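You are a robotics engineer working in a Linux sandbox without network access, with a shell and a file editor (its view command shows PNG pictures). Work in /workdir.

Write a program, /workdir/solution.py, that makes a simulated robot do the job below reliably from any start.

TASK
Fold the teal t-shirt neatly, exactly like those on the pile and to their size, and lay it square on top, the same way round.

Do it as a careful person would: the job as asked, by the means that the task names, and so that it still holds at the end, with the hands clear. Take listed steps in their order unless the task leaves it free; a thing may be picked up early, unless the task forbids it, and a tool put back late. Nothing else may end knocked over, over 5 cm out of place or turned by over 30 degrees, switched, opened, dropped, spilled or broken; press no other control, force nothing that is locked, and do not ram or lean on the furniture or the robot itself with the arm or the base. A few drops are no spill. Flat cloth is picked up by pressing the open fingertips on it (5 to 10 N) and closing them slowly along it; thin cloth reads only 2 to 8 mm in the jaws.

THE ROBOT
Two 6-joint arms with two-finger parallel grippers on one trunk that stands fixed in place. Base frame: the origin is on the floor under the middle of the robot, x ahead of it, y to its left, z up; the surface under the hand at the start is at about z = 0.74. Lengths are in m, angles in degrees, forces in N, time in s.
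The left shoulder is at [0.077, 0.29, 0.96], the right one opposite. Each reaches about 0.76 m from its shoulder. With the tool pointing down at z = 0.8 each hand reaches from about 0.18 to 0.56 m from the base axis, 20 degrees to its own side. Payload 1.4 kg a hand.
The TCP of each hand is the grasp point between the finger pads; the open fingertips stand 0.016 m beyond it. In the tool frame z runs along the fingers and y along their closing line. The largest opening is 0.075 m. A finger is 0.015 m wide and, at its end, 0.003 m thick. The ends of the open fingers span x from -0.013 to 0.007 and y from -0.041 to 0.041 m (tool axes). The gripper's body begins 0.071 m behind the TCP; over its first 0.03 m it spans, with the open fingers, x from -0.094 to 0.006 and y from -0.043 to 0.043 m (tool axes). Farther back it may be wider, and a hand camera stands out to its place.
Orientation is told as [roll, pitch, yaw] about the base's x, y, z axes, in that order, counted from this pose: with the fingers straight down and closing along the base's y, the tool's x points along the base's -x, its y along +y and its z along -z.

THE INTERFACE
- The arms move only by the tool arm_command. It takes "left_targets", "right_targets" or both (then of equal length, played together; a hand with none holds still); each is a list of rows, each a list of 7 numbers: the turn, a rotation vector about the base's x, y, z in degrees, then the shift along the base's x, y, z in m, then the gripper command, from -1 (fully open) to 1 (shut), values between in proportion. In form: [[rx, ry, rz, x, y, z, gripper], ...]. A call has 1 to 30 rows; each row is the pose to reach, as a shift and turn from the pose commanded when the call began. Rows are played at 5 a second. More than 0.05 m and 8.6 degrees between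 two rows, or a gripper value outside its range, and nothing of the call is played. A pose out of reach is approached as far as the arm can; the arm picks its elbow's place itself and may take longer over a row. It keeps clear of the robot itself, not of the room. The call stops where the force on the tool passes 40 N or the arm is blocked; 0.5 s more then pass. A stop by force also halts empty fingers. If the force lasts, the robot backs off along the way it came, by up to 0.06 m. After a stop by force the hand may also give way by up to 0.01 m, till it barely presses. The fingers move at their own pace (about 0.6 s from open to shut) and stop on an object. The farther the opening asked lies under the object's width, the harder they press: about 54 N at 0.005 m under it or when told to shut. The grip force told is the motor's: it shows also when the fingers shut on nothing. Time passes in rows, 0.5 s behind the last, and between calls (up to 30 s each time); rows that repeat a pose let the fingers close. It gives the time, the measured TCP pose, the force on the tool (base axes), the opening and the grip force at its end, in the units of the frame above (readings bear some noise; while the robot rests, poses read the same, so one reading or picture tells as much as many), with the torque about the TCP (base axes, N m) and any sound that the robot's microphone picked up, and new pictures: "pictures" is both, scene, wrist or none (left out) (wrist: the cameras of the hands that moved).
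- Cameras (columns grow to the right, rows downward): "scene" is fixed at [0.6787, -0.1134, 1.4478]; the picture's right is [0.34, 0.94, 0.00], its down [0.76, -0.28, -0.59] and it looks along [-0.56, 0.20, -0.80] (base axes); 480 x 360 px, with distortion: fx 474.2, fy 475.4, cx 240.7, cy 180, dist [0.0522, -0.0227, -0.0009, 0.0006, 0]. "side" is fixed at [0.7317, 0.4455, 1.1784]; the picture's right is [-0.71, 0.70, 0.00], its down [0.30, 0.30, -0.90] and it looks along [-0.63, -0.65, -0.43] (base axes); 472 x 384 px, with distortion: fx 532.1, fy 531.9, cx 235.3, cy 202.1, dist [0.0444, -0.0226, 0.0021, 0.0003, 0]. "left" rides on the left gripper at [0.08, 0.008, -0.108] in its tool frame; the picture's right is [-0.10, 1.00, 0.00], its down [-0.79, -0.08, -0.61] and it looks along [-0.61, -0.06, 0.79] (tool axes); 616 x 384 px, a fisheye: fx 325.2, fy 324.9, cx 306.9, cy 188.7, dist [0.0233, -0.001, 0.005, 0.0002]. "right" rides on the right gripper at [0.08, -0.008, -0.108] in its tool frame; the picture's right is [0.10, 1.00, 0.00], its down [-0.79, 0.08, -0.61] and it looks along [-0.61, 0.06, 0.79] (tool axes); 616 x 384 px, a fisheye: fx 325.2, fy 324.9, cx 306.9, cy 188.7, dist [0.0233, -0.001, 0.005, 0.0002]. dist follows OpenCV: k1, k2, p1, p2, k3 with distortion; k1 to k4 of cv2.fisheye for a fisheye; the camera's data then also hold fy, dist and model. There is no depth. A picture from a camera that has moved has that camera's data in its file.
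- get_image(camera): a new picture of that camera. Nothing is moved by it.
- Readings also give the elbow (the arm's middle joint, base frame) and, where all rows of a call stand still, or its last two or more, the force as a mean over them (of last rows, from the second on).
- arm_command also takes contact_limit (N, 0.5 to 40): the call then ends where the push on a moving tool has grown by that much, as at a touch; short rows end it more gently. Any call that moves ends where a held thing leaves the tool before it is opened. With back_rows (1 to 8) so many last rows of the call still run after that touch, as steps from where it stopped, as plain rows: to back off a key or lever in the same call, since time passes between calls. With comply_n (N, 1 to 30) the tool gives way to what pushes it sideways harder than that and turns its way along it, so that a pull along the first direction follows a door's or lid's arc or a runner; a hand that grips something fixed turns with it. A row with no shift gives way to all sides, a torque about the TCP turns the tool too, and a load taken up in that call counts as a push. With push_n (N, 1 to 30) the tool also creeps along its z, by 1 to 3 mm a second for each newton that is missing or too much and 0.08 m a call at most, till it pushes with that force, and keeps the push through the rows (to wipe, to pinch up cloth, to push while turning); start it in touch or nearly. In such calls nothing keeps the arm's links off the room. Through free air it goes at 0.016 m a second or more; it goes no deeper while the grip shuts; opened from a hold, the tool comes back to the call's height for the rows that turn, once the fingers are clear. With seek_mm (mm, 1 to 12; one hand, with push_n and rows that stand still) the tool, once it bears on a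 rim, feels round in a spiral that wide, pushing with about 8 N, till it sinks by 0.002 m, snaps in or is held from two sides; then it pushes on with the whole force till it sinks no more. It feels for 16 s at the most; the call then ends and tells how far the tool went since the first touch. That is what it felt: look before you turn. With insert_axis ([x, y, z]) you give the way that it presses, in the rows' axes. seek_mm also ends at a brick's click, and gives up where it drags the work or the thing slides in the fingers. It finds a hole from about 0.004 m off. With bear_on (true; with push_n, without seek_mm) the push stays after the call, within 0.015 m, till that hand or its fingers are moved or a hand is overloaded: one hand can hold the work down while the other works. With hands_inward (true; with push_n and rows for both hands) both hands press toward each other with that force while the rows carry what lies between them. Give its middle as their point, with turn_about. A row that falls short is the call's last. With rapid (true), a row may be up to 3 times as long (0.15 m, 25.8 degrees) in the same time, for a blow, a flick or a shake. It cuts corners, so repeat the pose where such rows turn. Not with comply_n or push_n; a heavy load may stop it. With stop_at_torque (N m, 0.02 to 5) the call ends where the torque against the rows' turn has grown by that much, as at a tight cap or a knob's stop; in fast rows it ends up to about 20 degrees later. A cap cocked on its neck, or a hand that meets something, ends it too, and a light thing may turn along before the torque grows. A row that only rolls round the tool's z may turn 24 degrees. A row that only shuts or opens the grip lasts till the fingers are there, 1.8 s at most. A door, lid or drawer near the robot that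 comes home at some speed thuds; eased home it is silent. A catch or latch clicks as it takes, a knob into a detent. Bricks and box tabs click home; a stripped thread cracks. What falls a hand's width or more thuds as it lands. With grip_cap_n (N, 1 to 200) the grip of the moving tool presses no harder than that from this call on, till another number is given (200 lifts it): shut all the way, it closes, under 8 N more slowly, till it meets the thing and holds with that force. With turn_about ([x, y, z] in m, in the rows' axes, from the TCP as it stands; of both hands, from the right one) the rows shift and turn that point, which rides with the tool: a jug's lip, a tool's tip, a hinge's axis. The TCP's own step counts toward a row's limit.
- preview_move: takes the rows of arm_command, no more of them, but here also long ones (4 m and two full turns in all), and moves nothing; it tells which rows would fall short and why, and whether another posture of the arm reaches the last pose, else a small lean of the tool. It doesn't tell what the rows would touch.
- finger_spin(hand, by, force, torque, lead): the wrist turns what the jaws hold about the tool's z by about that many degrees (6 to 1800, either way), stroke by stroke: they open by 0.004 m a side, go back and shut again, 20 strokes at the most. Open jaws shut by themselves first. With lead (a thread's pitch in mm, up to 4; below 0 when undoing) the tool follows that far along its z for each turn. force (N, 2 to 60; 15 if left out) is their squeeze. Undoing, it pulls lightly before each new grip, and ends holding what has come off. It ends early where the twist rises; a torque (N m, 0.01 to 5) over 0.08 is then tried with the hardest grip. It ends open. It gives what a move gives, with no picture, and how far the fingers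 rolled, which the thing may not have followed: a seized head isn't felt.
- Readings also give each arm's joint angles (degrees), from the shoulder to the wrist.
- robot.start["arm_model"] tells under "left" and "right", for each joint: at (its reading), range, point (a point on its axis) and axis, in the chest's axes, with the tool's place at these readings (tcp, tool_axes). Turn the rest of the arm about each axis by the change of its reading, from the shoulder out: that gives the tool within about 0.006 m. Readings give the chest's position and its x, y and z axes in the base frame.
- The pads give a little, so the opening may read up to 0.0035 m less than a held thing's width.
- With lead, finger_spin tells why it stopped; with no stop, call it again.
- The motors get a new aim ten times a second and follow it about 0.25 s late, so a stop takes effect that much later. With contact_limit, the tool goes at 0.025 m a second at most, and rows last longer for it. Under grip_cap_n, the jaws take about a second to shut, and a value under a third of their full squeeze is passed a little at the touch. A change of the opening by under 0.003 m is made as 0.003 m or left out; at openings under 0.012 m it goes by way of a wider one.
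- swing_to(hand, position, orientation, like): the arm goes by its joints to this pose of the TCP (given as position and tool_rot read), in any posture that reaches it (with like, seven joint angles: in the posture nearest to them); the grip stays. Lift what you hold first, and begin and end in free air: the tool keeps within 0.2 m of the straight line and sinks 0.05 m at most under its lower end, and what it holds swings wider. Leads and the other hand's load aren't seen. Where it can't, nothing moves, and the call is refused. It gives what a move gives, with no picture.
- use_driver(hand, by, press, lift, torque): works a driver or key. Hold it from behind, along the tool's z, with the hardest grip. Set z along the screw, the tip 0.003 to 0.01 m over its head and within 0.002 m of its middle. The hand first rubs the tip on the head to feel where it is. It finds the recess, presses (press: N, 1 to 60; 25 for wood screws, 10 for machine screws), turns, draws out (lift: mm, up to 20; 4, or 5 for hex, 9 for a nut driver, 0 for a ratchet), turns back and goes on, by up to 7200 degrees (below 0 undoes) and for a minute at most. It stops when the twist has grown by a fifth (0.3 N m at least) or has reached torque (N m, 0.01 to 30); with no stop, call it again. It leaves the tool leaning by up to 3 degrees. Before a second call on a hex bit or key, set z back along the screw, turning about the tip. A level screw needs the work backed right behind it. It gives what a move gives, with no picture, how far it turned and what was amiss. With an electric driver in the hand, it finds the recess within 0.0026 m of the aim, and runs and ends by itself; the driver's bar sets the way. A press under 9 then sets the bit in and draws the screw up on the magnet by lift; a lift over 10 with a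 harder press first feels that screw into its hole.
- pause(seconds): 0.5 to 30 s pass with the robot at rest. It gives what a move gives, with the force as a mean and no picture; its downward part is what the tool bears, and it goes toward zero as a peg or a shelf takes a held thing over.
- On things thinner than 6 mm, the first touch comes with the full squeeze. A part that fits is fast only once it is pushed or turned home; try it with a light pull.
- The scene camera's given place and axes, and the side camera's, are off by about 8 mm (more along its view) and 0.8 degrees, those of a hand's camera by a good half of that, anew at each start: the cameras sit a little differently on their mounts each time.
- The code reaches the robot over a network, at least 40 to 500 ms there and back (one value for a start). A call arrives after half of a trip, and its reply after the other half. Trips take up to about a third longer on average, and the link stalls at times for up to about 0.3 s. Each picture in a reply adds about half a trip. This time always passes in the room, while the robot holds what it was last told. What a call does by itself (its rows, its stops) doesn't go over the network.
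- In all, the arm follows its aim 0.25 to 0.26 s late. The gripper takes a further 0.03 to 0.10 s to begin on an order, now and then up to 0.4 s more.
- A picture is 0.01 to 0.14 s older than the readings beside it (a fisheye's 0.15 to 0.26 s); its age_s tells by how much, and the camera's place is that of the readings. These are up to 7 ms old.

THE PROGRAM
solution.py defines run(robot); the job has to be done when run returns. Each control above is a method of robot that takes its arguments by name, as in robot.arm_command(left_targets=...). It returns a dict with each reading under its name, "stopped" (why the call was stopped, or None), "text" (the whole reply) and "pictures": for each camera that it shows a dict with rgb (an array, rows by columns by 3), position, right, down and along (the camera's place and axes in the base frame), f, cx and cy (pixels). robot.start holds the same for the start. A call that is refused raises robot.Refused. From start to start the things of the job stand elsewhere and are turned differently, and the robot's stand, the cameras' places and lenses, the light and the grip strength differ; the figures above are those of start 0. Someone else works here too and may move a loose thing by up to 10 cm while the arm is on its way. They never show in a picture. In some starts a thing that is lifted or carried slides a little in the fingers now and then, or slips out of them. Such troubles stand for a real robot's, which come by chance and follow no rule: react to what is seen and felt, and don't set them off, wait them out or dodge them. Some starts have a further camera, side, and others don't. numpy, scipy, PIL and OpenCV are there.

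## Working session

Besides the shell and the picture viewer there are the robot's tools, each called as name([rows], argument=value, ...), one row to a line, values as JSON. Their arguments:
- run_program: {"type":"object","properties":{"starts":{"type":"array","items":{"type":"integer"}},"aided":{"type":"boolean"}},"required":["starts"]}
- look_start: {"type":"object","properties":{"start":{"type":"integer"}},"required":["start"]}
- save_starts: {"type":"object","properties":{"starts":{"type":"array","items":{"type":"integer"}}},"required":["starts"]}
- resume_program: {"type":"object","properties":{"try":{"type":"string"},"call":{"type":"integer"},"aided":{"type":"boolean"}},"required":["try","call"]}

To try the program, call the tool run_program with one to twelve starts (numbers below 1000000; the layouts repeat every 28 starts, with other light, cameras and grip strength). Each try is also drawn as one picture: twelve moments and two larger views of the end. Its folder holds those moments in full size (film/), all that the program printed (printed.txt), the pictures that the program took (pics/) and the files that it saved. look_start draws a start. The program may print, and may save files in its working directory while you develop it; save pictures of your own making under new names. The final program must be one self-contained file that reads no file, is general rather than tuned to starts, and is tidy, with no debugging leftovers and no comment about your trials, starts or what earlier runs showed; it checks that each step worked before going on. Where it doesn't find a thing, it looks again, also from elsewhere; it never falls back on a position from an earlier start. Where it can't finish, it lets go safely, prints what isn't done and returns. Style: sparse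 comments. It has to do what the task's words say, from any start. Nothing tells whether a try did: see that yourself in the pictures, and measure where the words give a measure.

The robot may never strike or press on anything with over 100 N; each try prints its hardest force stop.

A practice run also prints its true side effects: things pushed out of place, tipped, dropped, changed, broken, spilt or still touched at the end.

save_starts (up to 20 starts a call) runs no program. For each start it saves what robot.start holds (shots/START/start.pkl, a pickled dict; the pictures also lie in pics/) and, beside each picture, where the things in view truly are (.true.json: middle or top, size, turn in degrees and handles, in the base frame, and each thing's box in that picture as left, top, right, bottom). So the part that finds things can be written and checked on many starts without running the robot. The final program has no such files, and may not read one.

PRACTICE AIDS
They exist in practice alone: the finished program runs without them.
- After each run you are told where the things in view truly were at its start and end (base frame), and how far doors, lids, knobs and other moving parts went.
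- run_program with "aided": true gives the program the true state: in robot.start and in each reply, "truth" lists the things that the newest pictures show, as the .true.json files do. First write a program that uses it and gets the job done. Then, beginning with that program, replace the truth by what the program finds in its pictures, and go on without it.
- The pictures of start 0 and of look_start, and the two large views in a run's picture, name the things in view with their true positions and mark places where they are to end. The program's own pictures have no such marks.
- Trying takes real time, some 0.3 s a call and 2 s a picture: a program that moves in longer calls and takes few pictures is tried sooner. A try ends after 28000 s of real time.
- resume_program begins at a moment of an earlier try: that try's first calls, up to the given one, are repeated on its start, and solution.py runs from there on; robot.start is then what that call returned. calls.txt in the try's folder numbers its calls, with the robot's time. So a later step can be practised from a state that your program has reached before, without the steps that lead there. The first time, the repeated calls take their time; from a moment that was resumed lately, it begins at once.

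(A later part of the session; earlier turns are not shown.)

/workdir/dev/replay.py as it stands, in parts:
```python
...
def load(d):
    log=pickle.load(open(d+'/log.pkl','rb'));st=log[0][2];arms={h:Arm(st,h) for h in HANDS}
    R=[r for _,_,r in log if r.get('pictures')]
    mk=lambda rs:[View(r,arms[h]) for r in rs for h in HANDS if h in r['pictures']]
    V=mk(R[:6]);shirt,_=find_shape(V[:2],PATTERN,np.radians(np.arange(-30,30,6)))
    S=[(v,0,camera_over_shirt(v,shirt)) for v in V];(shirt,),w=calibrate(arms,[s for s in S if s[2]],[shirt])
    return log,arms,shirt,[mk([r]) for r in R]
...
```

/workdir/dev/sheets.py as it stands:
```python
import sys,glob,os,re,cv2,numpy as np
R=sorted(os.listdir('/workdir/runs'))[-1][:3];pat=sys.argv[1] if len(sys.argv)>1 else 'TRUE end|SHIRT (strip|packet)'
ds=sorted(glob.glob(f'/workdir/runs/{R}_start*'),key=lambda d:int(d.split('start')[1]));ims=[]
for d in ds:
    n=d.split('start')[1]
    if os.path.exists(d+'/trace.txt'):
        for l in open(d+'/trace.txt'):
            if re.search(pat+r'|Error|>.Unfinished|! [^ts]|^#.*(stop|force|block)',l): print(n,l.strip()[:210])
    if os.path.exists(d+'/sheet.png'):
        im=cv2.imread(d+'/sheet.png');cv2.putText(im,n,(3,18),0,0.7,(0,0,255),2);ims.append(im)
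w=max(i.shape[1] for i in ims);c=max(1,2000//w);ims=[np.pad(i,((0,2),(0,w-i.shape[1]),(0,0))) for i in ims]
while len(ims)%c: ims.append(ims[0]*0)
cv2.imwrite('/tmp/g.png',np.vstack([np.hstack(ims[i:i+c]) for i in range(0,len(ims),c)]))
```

run_program(starts=[0,1,2,7,10,25], aided=true)

```text
start 0: the program ran to its end; ended at 158 s after 60 calls; force stops 0; side effects: none; picture: runs/020_start0/film.png
truly, at the start (base frame, m): teal t-shirt middle [0.448, 0.027, 0.742], its own corners (two of the hem, then the upper outer ends) [[0.228, -0.154, 0.742], [0.206, 0.178, 0.742], [0.545, 0.287, 0.743], [0.58, -0.217, 0.743]], the middle of its top edge [0.65, 0.041, 0.742], 100% lying open; folded teal t-shirt middle [0.368, -0.428, 0.792], turned -64.0 degrees; folded teal t-shirt middle [0.378, -0.43, 0.771], turned -63.0 degrees; folded teal t-shirt middle [0.37, -0.428, 0.75], turned -66.0 degrees
truly, at the end (base frame, m): teal t-shirt middle [0.361, -0.436, 0.821], its own corners (two of the hem, then the upper outer ends) [[0.423, -0.355, 0.809], [0.431, -0.436, 0.815], [0.383, -0.398, 0.824], [0.411, -0.475, 0.824]], the middle of its top edge [0.45, -0.376, 0.804], 26% lying open; folded teal t-shirt middle [0.368, -0.428, 0.792], turned -64.0 degrees; folded teal t-shirt middle [0.378, -0.43, 0.771], turned -63.0 degrees; folded teal t-shirt middle [0.37, -0.428, 0.75], turned -66.0 degrees

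start 1: the program ran to its end; ended at 149 s after 59 calls; force stops 0; side effects: none; picture: runs/020_start1/film.png
truly, at the start (base frame, m): teal t-shirt middle [0.503, 0.077, 0.742], its own corners (two of the hem, then the upper outer ends) [[0.309, -0.132, 0.742], [0.243, 0.195, 0.742], [0.566, 0.347, 0.743], [0.665, -0.148, 0.743]], the middle of its top edge [0.702, 0.117, 0.742], 100% lying open; folded teal t-shirt middle [0.385, -0.306, 0.792], turned -118.0 degrees; folded teal t-shirt middle [0.391, -0.308, 0.771], turned -117.0 degrees; folded teal t-shirt middle [0.388, -0.301, 0.75], turned -119.0 degrees
truly, at the end (base frame, m): teal t-shirt middle [0.403, -0.299, 0.822], its own corners (two of the hem, then the upper outer ends) [[0.514, -0.276, 0.802], [0.427, -0.334, 0.812], [0.455, -0.317, 0.812], [0.447, -0.362, 0.803]], the middle of its top edge [0.491, -0.348, 0.813], 24% lying open; folded teal t-shirt middle [0.385, -0.306, 0.792], turned -118.0 degrees; folded teal t-shirt middle [0.391, -0.308, 0.771], turned -117.0 degrees; folded teal t-shirt middle [0.388, -0.301, 0.75], turned -119.0 degrees

start 2: the program ran to its end; ended at 177 s after 63 calls; force stops 0; side effects: none; picture: runs/020_start2/film.png
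truly, at the start (base frame, m): teal t-shirt middle [0.555, 0.153, 0.742], its own corners (two of the hem, then the upper outer ends) [[0.351, -0.046, 0.742], [0.301, 0.283, 0.742], [0.631, 0.419, 0.743], [0.706, -0.08, 0.743]], the middle of its top edge [0.756, 0.183, 0.742], 100% lying open; folded teal t-shirt middle [0.562, -0.273, 0.792], turned -106.0 degrees; folded teal t-shirt middle [0.571, -0.281, 0.771], turned -105.0 degrees; folded teal t-shirt middle [0.566, -0.273, 0.75], turned -107.0 degrees
truly, at the end (base frame, m): teal t-shirt middle [0.568, -0.264, 0.819], its own corners (two of the hem, then the upper outer ends) [[0.662, -0.19, 0.796], [0.679, -0.327, 0.813], [0.599, -0.242, 0.823], [0.602, -0.324, 0.816]], the middle of its top edge [0.678, -0.256, 0.811], 25% lying open; folded teal t-shirt middle [0.562, -0.273, 0.792], turned -106.0 degrees; folded teal t-shirt middle [0.571, -0.281, 0.771], turned -105.0 degrees; folded teal t-shirt middle [0.566, -0.273, 0.75], turned -107.0 degrees

start 7: the program ran to its end; ended at 198 s after 78 calls; force stops 5, the hardest at 40 N; side effects: none; picture: runs/020_start7/film.png
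truly, at the start (base frame, m): teal t-shirt middle [0.464, 0.094, 0.742], its own corners (two of the hem, then the upper outer ends) [[0.279, -0.124, 0.742], [0.199, 0.199, 0.742], [0.515, 0.366, 0.743], [0.636, -0.124, 0.743]], the middle of its top edge [0.661, 0.142, 0.742], 100% lying open; folded teal t-shirt middle [0.432, -0.331, 0.792], turned -116.0 degrees; folded teal t-shirt middle [0.438, -0.333, 0.771], turned -114.0 degrees; folded teal t-shirt middle [0.435, -0.325, 0.75], turned -117.0 degrees
truly, at the end (base frame, m): teal t-shirt middle [0.441, -0.331, 0.821], its own corners (two of the hem, then the upper outer ends) [[0.539, -0.31, 0.816], [0.461, -0.373, 0.815], [0.493, -0.328, 0.815], [0.472, -0.404, 0.804]], the middle of its top edge [0.532, -0.391, 0.798], 25% lying open; folded teal t-shirt middle [0.432, -0.331, 0.792], turned -116.0 degrees; folded teal t-shirt middle [0.438, -0.333, 0.771], turned -114.0 degrees; folded teal t-shirt middle [0.435, -0.325, 0.75], turned -117.0 degrees

start 10: the program ran to its end; ended at 144 s after 57 calls; force stops 0; side effects: none; picture: runs/020_start10/film.png
truly, at the start (base frame, m): teal t-shirt middle [0.484, 0.074, 0.742], its own corners (two of the hem, then the upper outer ends) [[0.213, -0.015, 0.742], [0.313, 0.302, 0.742], [0.669, 0.28, 0.743], [0.517, -0.201, 0.743]], the middle of its top edge [0.677, 0.013, 0.742], 100% lying open; folded teal t-shirt middle [0.34, -0.431, 0.792], turned -76.0 degrees; folded teal t-shirt middle [0.351, -0.427, 0.771], turned -75.0 degrees; folded teal t-shirt middle [0.344, -0.422, 0.75], turned -77.0 degrees
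truly, at the end (base frame, m): teal t-shirt middle [0.356, -0.426, 0.822], its own corners (two of the hem, then the upper outer ends) [[0.432, -0.343, 0.811], [0.407, -0.439, 0.811], [0.397, -0.413, 0.828], [0.427, -0.448, 0.804]], the middle of its top edge [0.448, -0.415, 0.809], 25% lying open; folded teal t-shirt middle [0.34, -0.431, 0.792], turned -76.0 degrees; folded teal t-shirt middle [0.351, -0.427, 0.771], turned -75.0 degrees; folded teal t-shirt middle [0.344, -0.422, 0.75], turned -77.0 degrees

start 25: the program ran to its end; ended at 163 s after 60 calls; force stops 0; side effects: none; picture: runs/020_start25/film.png
truly, at the start (base frame, m): teal t-shirt middle [0.423, -0.094, 0.742], its own corners (two of the hem, then the upper outer ends) [[0.223, -0.298, 0.742], [0.167, 0.031, 0.742], [0.493, 0.174, 0.743], [0.579, -0.323, 0.743]], the middle of its top edge [0.623, -0.06, 0.742], 100% lying open; folded teal t-shirt middle [0.469, -0.533, 0.792], turned -109.0 degrees; folded teal t-shirt middle [0.477, -0.54, 0.771], turned -107.0 degrees; folded teal t-shirt middle [0.472, -0.531, 0.75], turned -110.0 degrees
truly, at the end (base frame, m): teal t-shirt middle [0.489, -0.542, 0.82], its own corners (two of the hem, then the upper outer ends) [[0.572, -0.535, 0.804], [0.503, -0.57, 0.814], [0.587, -0.586, 0.789], [0.58, -0.553, 0.803]], the middle of its top edge [0.549, -0.628, 0.807], 25% lying open; folded teal t-shirt middle [0.469, -0.533, 0.792], turned -109.0 degrees; folded teal t-shirt middle [0.477, -0.54, 0.771], turned -107.0 degrees; folded teal t-shirt middle [0.472, -0.531, 0.75], turned -110.0 degrees
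```

```bash
cd /workdir/dev; python3 sheets.py '^> (SHIRT|TRUE end|slide|side r|lay|pick)' | cut -c1-170
```

```text
0 > SHIRT flat [215.  11.] 3.7 [] inf 0.078
0 > slide [ 0.36  0.11  0.08 -0.11] [ 29. -13.] -2.0
0 > SHIRT flat [239.   4.] 1.7 [] 0.066 0.074
0 > SHIRT one side [239.  10.] 2.6 [93. 88.] 0.067 0.075
0 > side right 0.045 32.0 9.0
0 > SHIRT strip [233.  14.] 0.8 [11. 93. 89. -1.] 0.061 0.075
0 > SHIRT packet [227.  15.] 0.6 [220.  93.  90.  -1.] inf 0.075
0 > pick lean 0
0 > lay [24, 15, 24, 29, 29, 29]
0 > TRUE end top 0.853 c [-10, -4] neck [96, 11] cor [[-102, -96], [99, -78], [94, 68], [-94, 83]] own [[81, 42], [53, -35], [27, 20], [18, -61]] 0.26 pile [-10.   1.] 0.
1 > SHIRT flat [279.  30.] 11.4 [] inf 0.108
1 > slide [ 0.22  0.11  0.04 -0.11] [-15.  95.] -13.0
1 > SHIRT flat [248. 112.] -1.5 [] 0.094 0.094
1 > SHIRT one side [248. 116.] -0.4 [94. 92.] 0.098 0.094
1 > side right 0.045 48.0 12.0
1 > SHIRT strip [246. 120.] -2.9 [ 6. 90. 91. -2.] 0.091 0.094
1 > SHIRT packet [238. 126.] -3.9 [222.  92.  94.  -1.] 0.082 0.095
1 > pick lean 12
1 > lay [27, 19, 23, 32, 23, 32]
1 > TRUE end top 0.855 c [13, 15] neck [113, 13] cor [[128, -24], [110, 100], [-87, 81], [-58, -81]] own [[100, 87], [50, -5], [67, 23], [81, -20]] 0.24 pile [-4.  1.] 0.
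2 > SHIRT flat [335. 114.] 9.0 [] 0.275 0.164
2 > slide [ 0.04  0.11  0.04 -0.11] [-52.  25.] -9.0
2 > SHIRT flat [286. 128.] 1.6 [] 0.165 0.153
2 > SHIRT one side [291. 138.] 1.7 [83. 80.] 0.178 0.154
2 > side right 0.045 62.0 24.0
2 > SHIRT strip [292. 142.] 1.2 [  4.  81.  92. -12.] 0.181 0.154
2 > SHIRT packet [315. 220.] -13.5 [224.  92. 106.  18.] 0.203 0.166
2 > pick lean 30
2 > SHIRT packet [292. 133.] 1.0 [225.  97. 106.   0.] 0.174 0.153
2 > pick lean 30
2 > lay [64, 60, 44, 35, 41, 41]
2 #62 arm_command t=176.9 wall 2 stopped in row 15 (left hand): the arm was blocked; the commanded pose is now the measured one | l n15 [0.575, -0.007, 0.846] F[1, 0, 0] 
2 > TRUE end top 0.843 c [3, 10] neck [107, 48] cor [[-63, -91], [128, -40], [92, 111], [-113, 60]] own [[73, 107], [127, -20], [27, 40], [53, -38]] 0.25 pile [ 3. -0.] 0
7 > SHIRT flat [239.  40.] 13.3 [] inf 0.095
7 > slide [ 0.36  0.11  0.04 -0.11] [17. 47.] -15.0
7 #22 arm_command t=55.3 wall 1 stopped in row 1 (left hand): the force on the tool passed its limit at 40 N (the readings are from after the stop); the commanded pose is
7 #23 arm_command t=56.8 wall 1 stopped in row 4 (left hand): the force on the tool passed its limit at 40 N (the readings are from after the stop); the commanded pose is
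7 ! left hand out of reach, approached as far as the arm can: row 4 (row 4: the arm can't take that pose from this posture; short by 0.018 m and 1.0 degrees)
7 > SHIRT flat [240.  40.] 13.0 [] inf 0.094
7 > slide [ 0.36  0.11  0.04 -0.11] [16. 48.] -15.0
7 > SHIRT flat [242.  87.] 0.1 [] 0.082 0.085
7 #36 arm_command t=85.7 wall 1 stopped in row 1 (left hand): the force on the tool passed its limit at 40 N (the readings are from after the stop); the commanded pose is
7 > SHIRT flat [256.  84.] 0.9 [] 0.1 0.086
7 #40 arm_command t=92.2 wall 3 stopped in row 4 (left hand): the force on the tool passed its limit at 40 N (the readings are from after the stop); the commanded pose is
7 #41 arm_command t=93.8 wall 7 stopped in row 4 (left hand): the force on the tool passed its limit at 40 N (the readings are from after the stop); the commanded pose is
7 > SHIRT flat [239.  85.] 0.7 [] 0.08 0.085
7 > SHIRT one side [242.  92.] 1.9 [81. 95.] 0.088 0.087
7 > side right 0.045 43.0 12.0
7 > SHIRT strip [237.  91.] 0.5 [11. 83. 94. -2.] 0.08 0.086
7 > SHIRT packet [229.  95.] -0.1 [222.  91.  95.  -2.] inf 0.086
7 > pick lean 6
7 > lay [25, 20, 25, 30, 30, 16]
7 > TRUE end top 0.851 c [8, 4] neck [116, -10] cor [[118, -56], [115, 70], [-92, 77], [-77, -89]] own [[87, 66], [44, -25], [54, 29], [68, -48]] 0.25 pile [-10.  -2.] 0.
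10 > SHIRT flat [273. 141.] -18.3 [] 0.097 0.09
10 > SHIRT one side [276. 148.] -17.0 [95. 92.] 0.104 0.091
10 > side right 0.045 45.0 0.0
10 > SHIRT strip [277. 150.] -16.5 [ 6. 90. 90. -3.] 0.107 0.091
10 > SHIRT strip [278. 149.] -16.6 [ 7. 91. 92. -4.] 0.108 0.091
10 > SHIRT packet [274. 156.] -16.8 [221.  91.  92.  -1.] 0.103 0.092
10 > pick lean 18
10 > lay [23, 20, 30, 34, 34, 34]
10 > TRUE end top 0.855 c [17, 1] neck [109, -11] cor [[-71, -84], [121, -55], [121, 78], [-80, 78]] own [[111, 63], [63, -24], [60, 4], [80, -38]] 0.25 pile [-4. -6.] 0.
25 > SHIRT flat [ 195. -133.] 10.1 [] inf 0.089
25 > slide [ 0.14  0.11  0.36 -0.11] [65. 83.] -8.0
25 > SHIRT flat [238. -45.] 2.5 [] 0.066 0.075
25 > SHIRT one side [240. -37.] 3.7 [91. 89.] 0.067 0.075
25 > side right 0.045 26.0 9.0
25 > SHIRT strip [235. -39.] 1.5 [ 9. 97. 94.  4.] 0.063 0.075
25 > SHIRT packet [222. -39.] 1.8 [228.  97.  96.   1.] inf 0.076
25 > pick lean 0
25 > lay [50, 39, 24, 29, 29, 29]
25 > TRUE end top 0.848 c [22, -2] neck [107, -64] cor [[137, -62], [102, 100], [-73, 75], [-56, -87]] own [[98, 32], [44, -24], [129, -12], [111, 17]] 0.25 pile [-4.  1.
```

View /tmp/g.png

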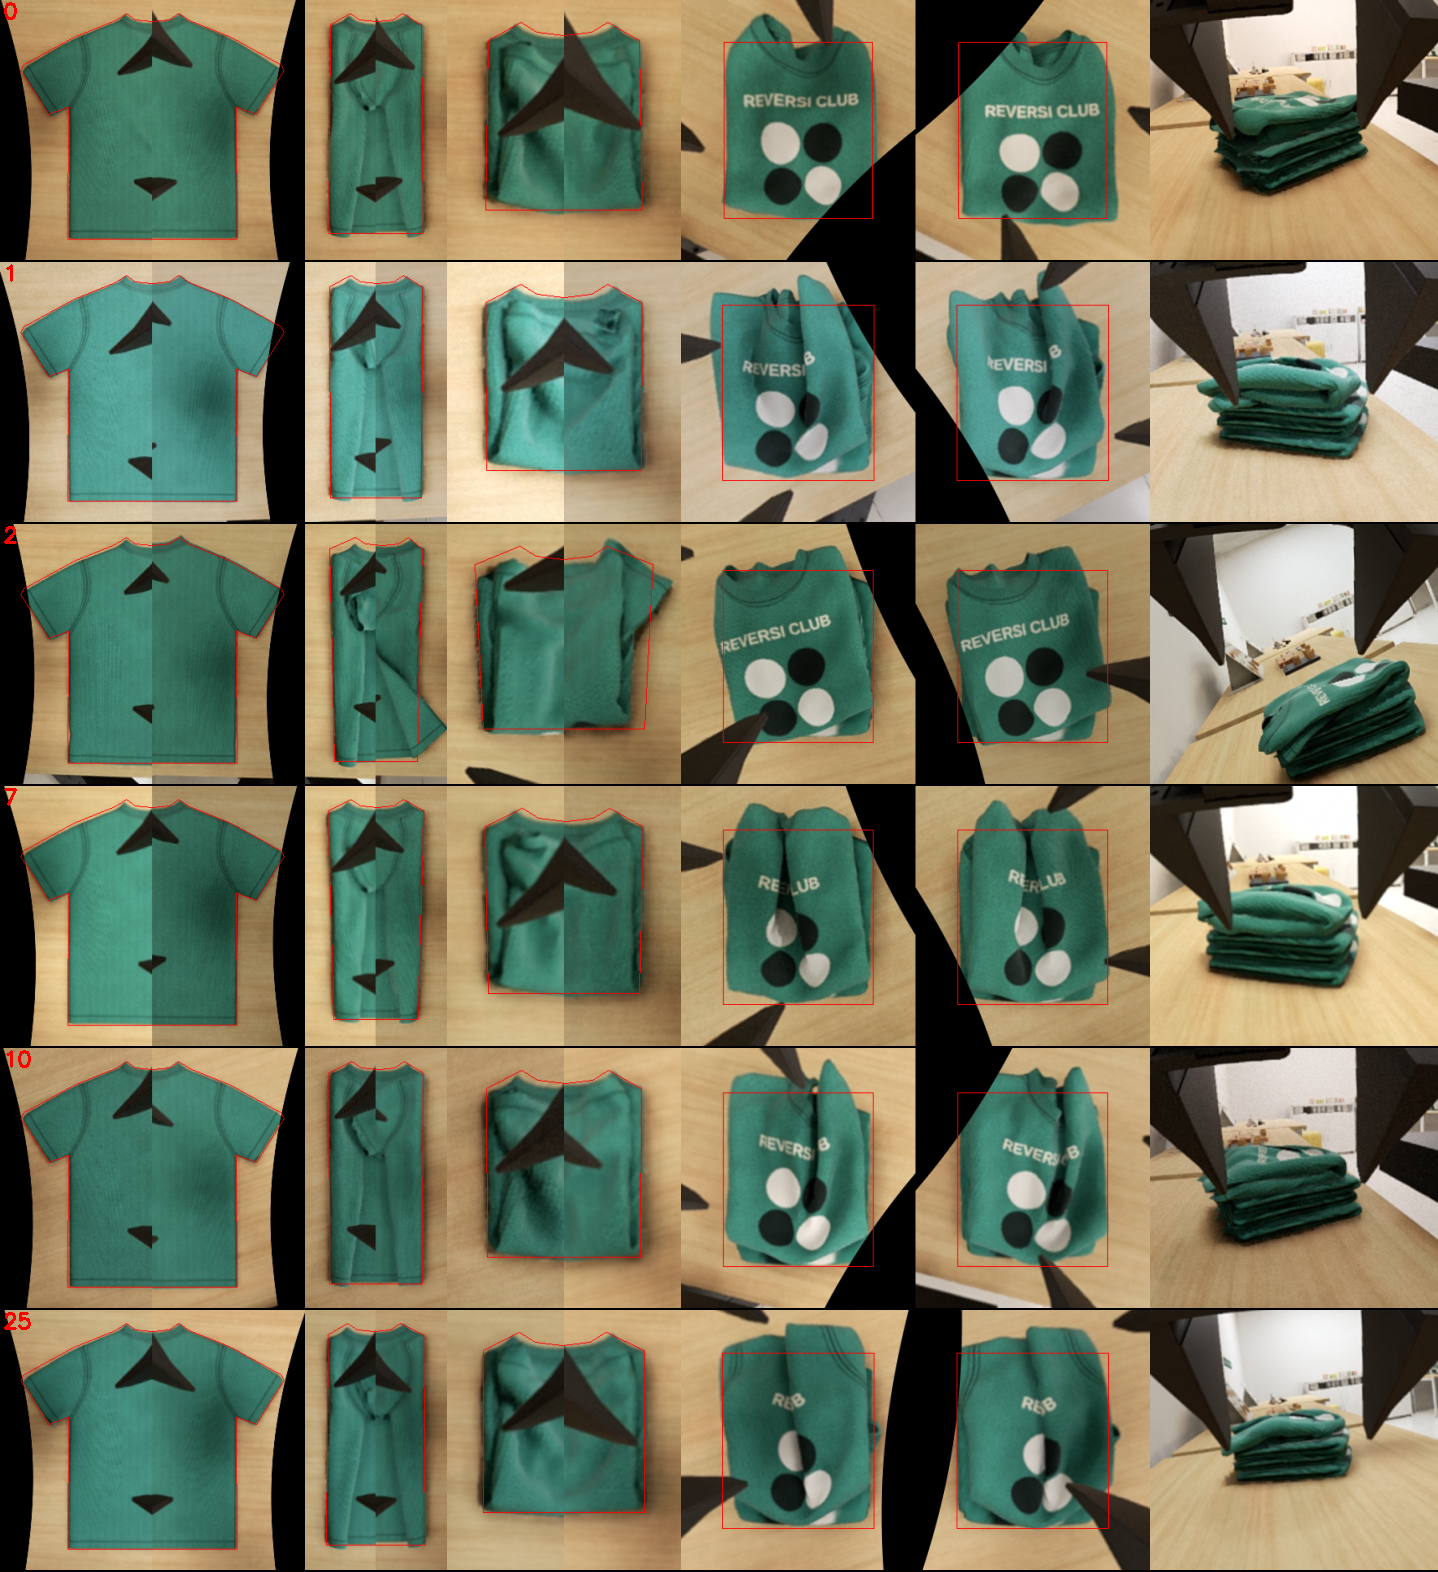

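```bash
cd /workdir/dev; sed -n '/^#19 /,/^#24 /p;/^#34 /,/^#42 /p' ../runs/020_start7/trace.txt | grep '^#' | sed 's/(the readings.*measured one//' | cut -c1-220; python3 - <<'E'
import pickle,numpy as np
log=pickle.load(open('/workdir/runs/020_start7/log.pkl','rb'))
for i in (21,22,23,35,36,39,40): print(i,log[i][2]['left_joint angles'],log[i][2]['left_tool_rot'],log[i][2]['left_wrist_torque'])
print([l for l in log[22][2]['text'].split('\n') if 'joints allow' in l or 'stop' in l])
E
```

```text
#19 arm_command t=48.7 wall 2  | l n2 [0.376, 0.264, 0.993] F[-2, 1, 0] w75.0 g0 | r n2 [0.461, -0.104, 0.993] F[-3, -2, -2] w75.0 g0
#20 arm_command t=53.3 wall 2  | l n12 [0.591, 0.223, 0.844] F[-6, 1, 0] w75.0 g0 | r n12 [0.305, -0.057, 0.827] F[4, 2, -1] w75.0 g0
#21 arm_command t=54.4 wall 2  | l n2 [0.594, 0.222, 0.822] F[-24, 3, -6] w75.0 g0 | r n2 [0.305, -0.057, 0.827] F[2, 1, -1] w75.0 g0
#22 arm_command t=55.3 wall 1 stopped in row 1 (left hand): the force on the tool passed its limit at 40 N  | l n12 [0.567, 0.225, 0.786] F[-26, 3, -3] w75.0 g0 | r n12 [0.305, -0.057, 0.827] F[-1, -1, 0] w75.0 g0
#23 arm_command t=56.8 wall 1 stopped in row 4 (left hand): the force on the tool passed its limit at 40 N  | l n4 [0.563, 0.225, 0.79] F[-6, 0, 0] w75.0 g0 | r n4 [0.306, -0.058, 0.84] F[1, 0, 2] w75.0 g0
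#24 arm_command t=60.1 wall 1  | l n13 [0.446, 0.27, 0.998] F[6, 0, 1] w75.0 g0 | r n13 [0.422, -0.107, 0.988] F[-3, -2, -2] w75.0 g0
#34 arm_command t=83.7 wall 2  | l n11 [0.598, 0.327, 0.849] F[-5, 0, 0] w44.1 g0 | r n11 [0.322, -0.303, 0.985] F[2, 0, 1] w75.0 g0
#35 arm_command t=84.8 wall 1  | l n2 [0.592, 0.327, 0.829] F[-28, -1, -5] w44.1 g0
#36 arm_command t=85.7 wall 1 stopped in row 1 (left hand): the force on the tool passed its limit at 40 N  | l n11 [0.578, 0.326, 0.8] F[6, 2, -1] w75.0 g0 | r n11 [0.321, -0.303, 0.985] F[0, 0, 0] w75.0 g0
#37 arm_command t=87.1 wall 2  | l n2 [0.575, 0.326, 0.805] F[10, 1, 0] w74.5 g0 | r n2 [0.321, -0.303, 0.985] F[0, 1, -1] w75.0 g0
#38 arm_command t=89.5 wall 1  | l n2 [0.578, 0.328, 0.85] F[-5, 0, 0] w44.5 g0 | r n2 [0.324, -0.302, 0.986] F[-2, 0, -1] w75.0 g0
#39 arm_command t=90.7 wall 1  | l n2 [0.578, 0.328, 0.85] F[-6, -1, -1] w44.5 g0
#40 arm_command t=92.2 wall 3 stopped in row 4 (left hand): the force on the tool passed its limit at 40 N  | l n12 [0.558, 0.327, 0.768] F[4, 0, 2] w44.5 g0
#41 arm_command t=93.8 wall 7 stopped in row 4 (left hand): the force on the tool passed its limit at 40 N  | l n5 [0.553, 0.327, 0.76] F[3, 1, 1] w44.3 g0
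#42 arm_command t=96.9 wall 4  | l n11 [0.457, 0.275, 0.999] F[6, 0, 3] w75.0 g0 | r n11 [0.445, -0.103, 0.989] F[-7, -4, -4] w75.0 g0
21 [7.0, 73.3, 0.0, 23.6, 69.5, 90.7, 19.0] [-3.8, -13.0, 12.5] [-0.11, -0.89, -0.04]
22 [7.1, 74.6, 0.0, 29.2, 69.7, 90.7, 19.0] [-1.4, -6.4, 12.1] [0.0, -0.05, -0.01]
23 [7.0, 74.0, 0.0, 29.6, 70.8, 90.7, 19.0] [-1.2, -5.6, 12.0] [0.01, -0.07, -0.02]
35 [-2.8, 71.2, 0.0, 26.1, 69.6, 89.3, -3.6] [0.1, -13.1, -0.9] [0.06, -0.76, 0.01]
36 [-2.8, 73.5, 0.0, 28.2, 69.4, 89.3, -3.8] [-0.1, -9.0, -1.0] [0.03, -0.03, -0.03]
39 [-2.9, 68.2, 0.0, 27.2, 73.3, 89.5, -2.9] [0.1, -11.3, 0.0] [-0.01, -0.07, -0.02]
40 [-3.2, 76.9, 0.0, 29.1, 70.9, 89.1, -3.0] [-0.8, -3.1, 0.2] [-0.11, 0.0, 0.0]
["left joints allow a turn about the tool's z of: [140.0, -100.0]", "right joints allow a turn about the tool's z of: [90.0, -150.0]", 'stops so far: 1, the hardest at 40 N', 'stopped in row 1 (left hand): the force on the tool passed its limit at 40 N (the readings are from after the stop); the commanded pose is now the measured one']
```

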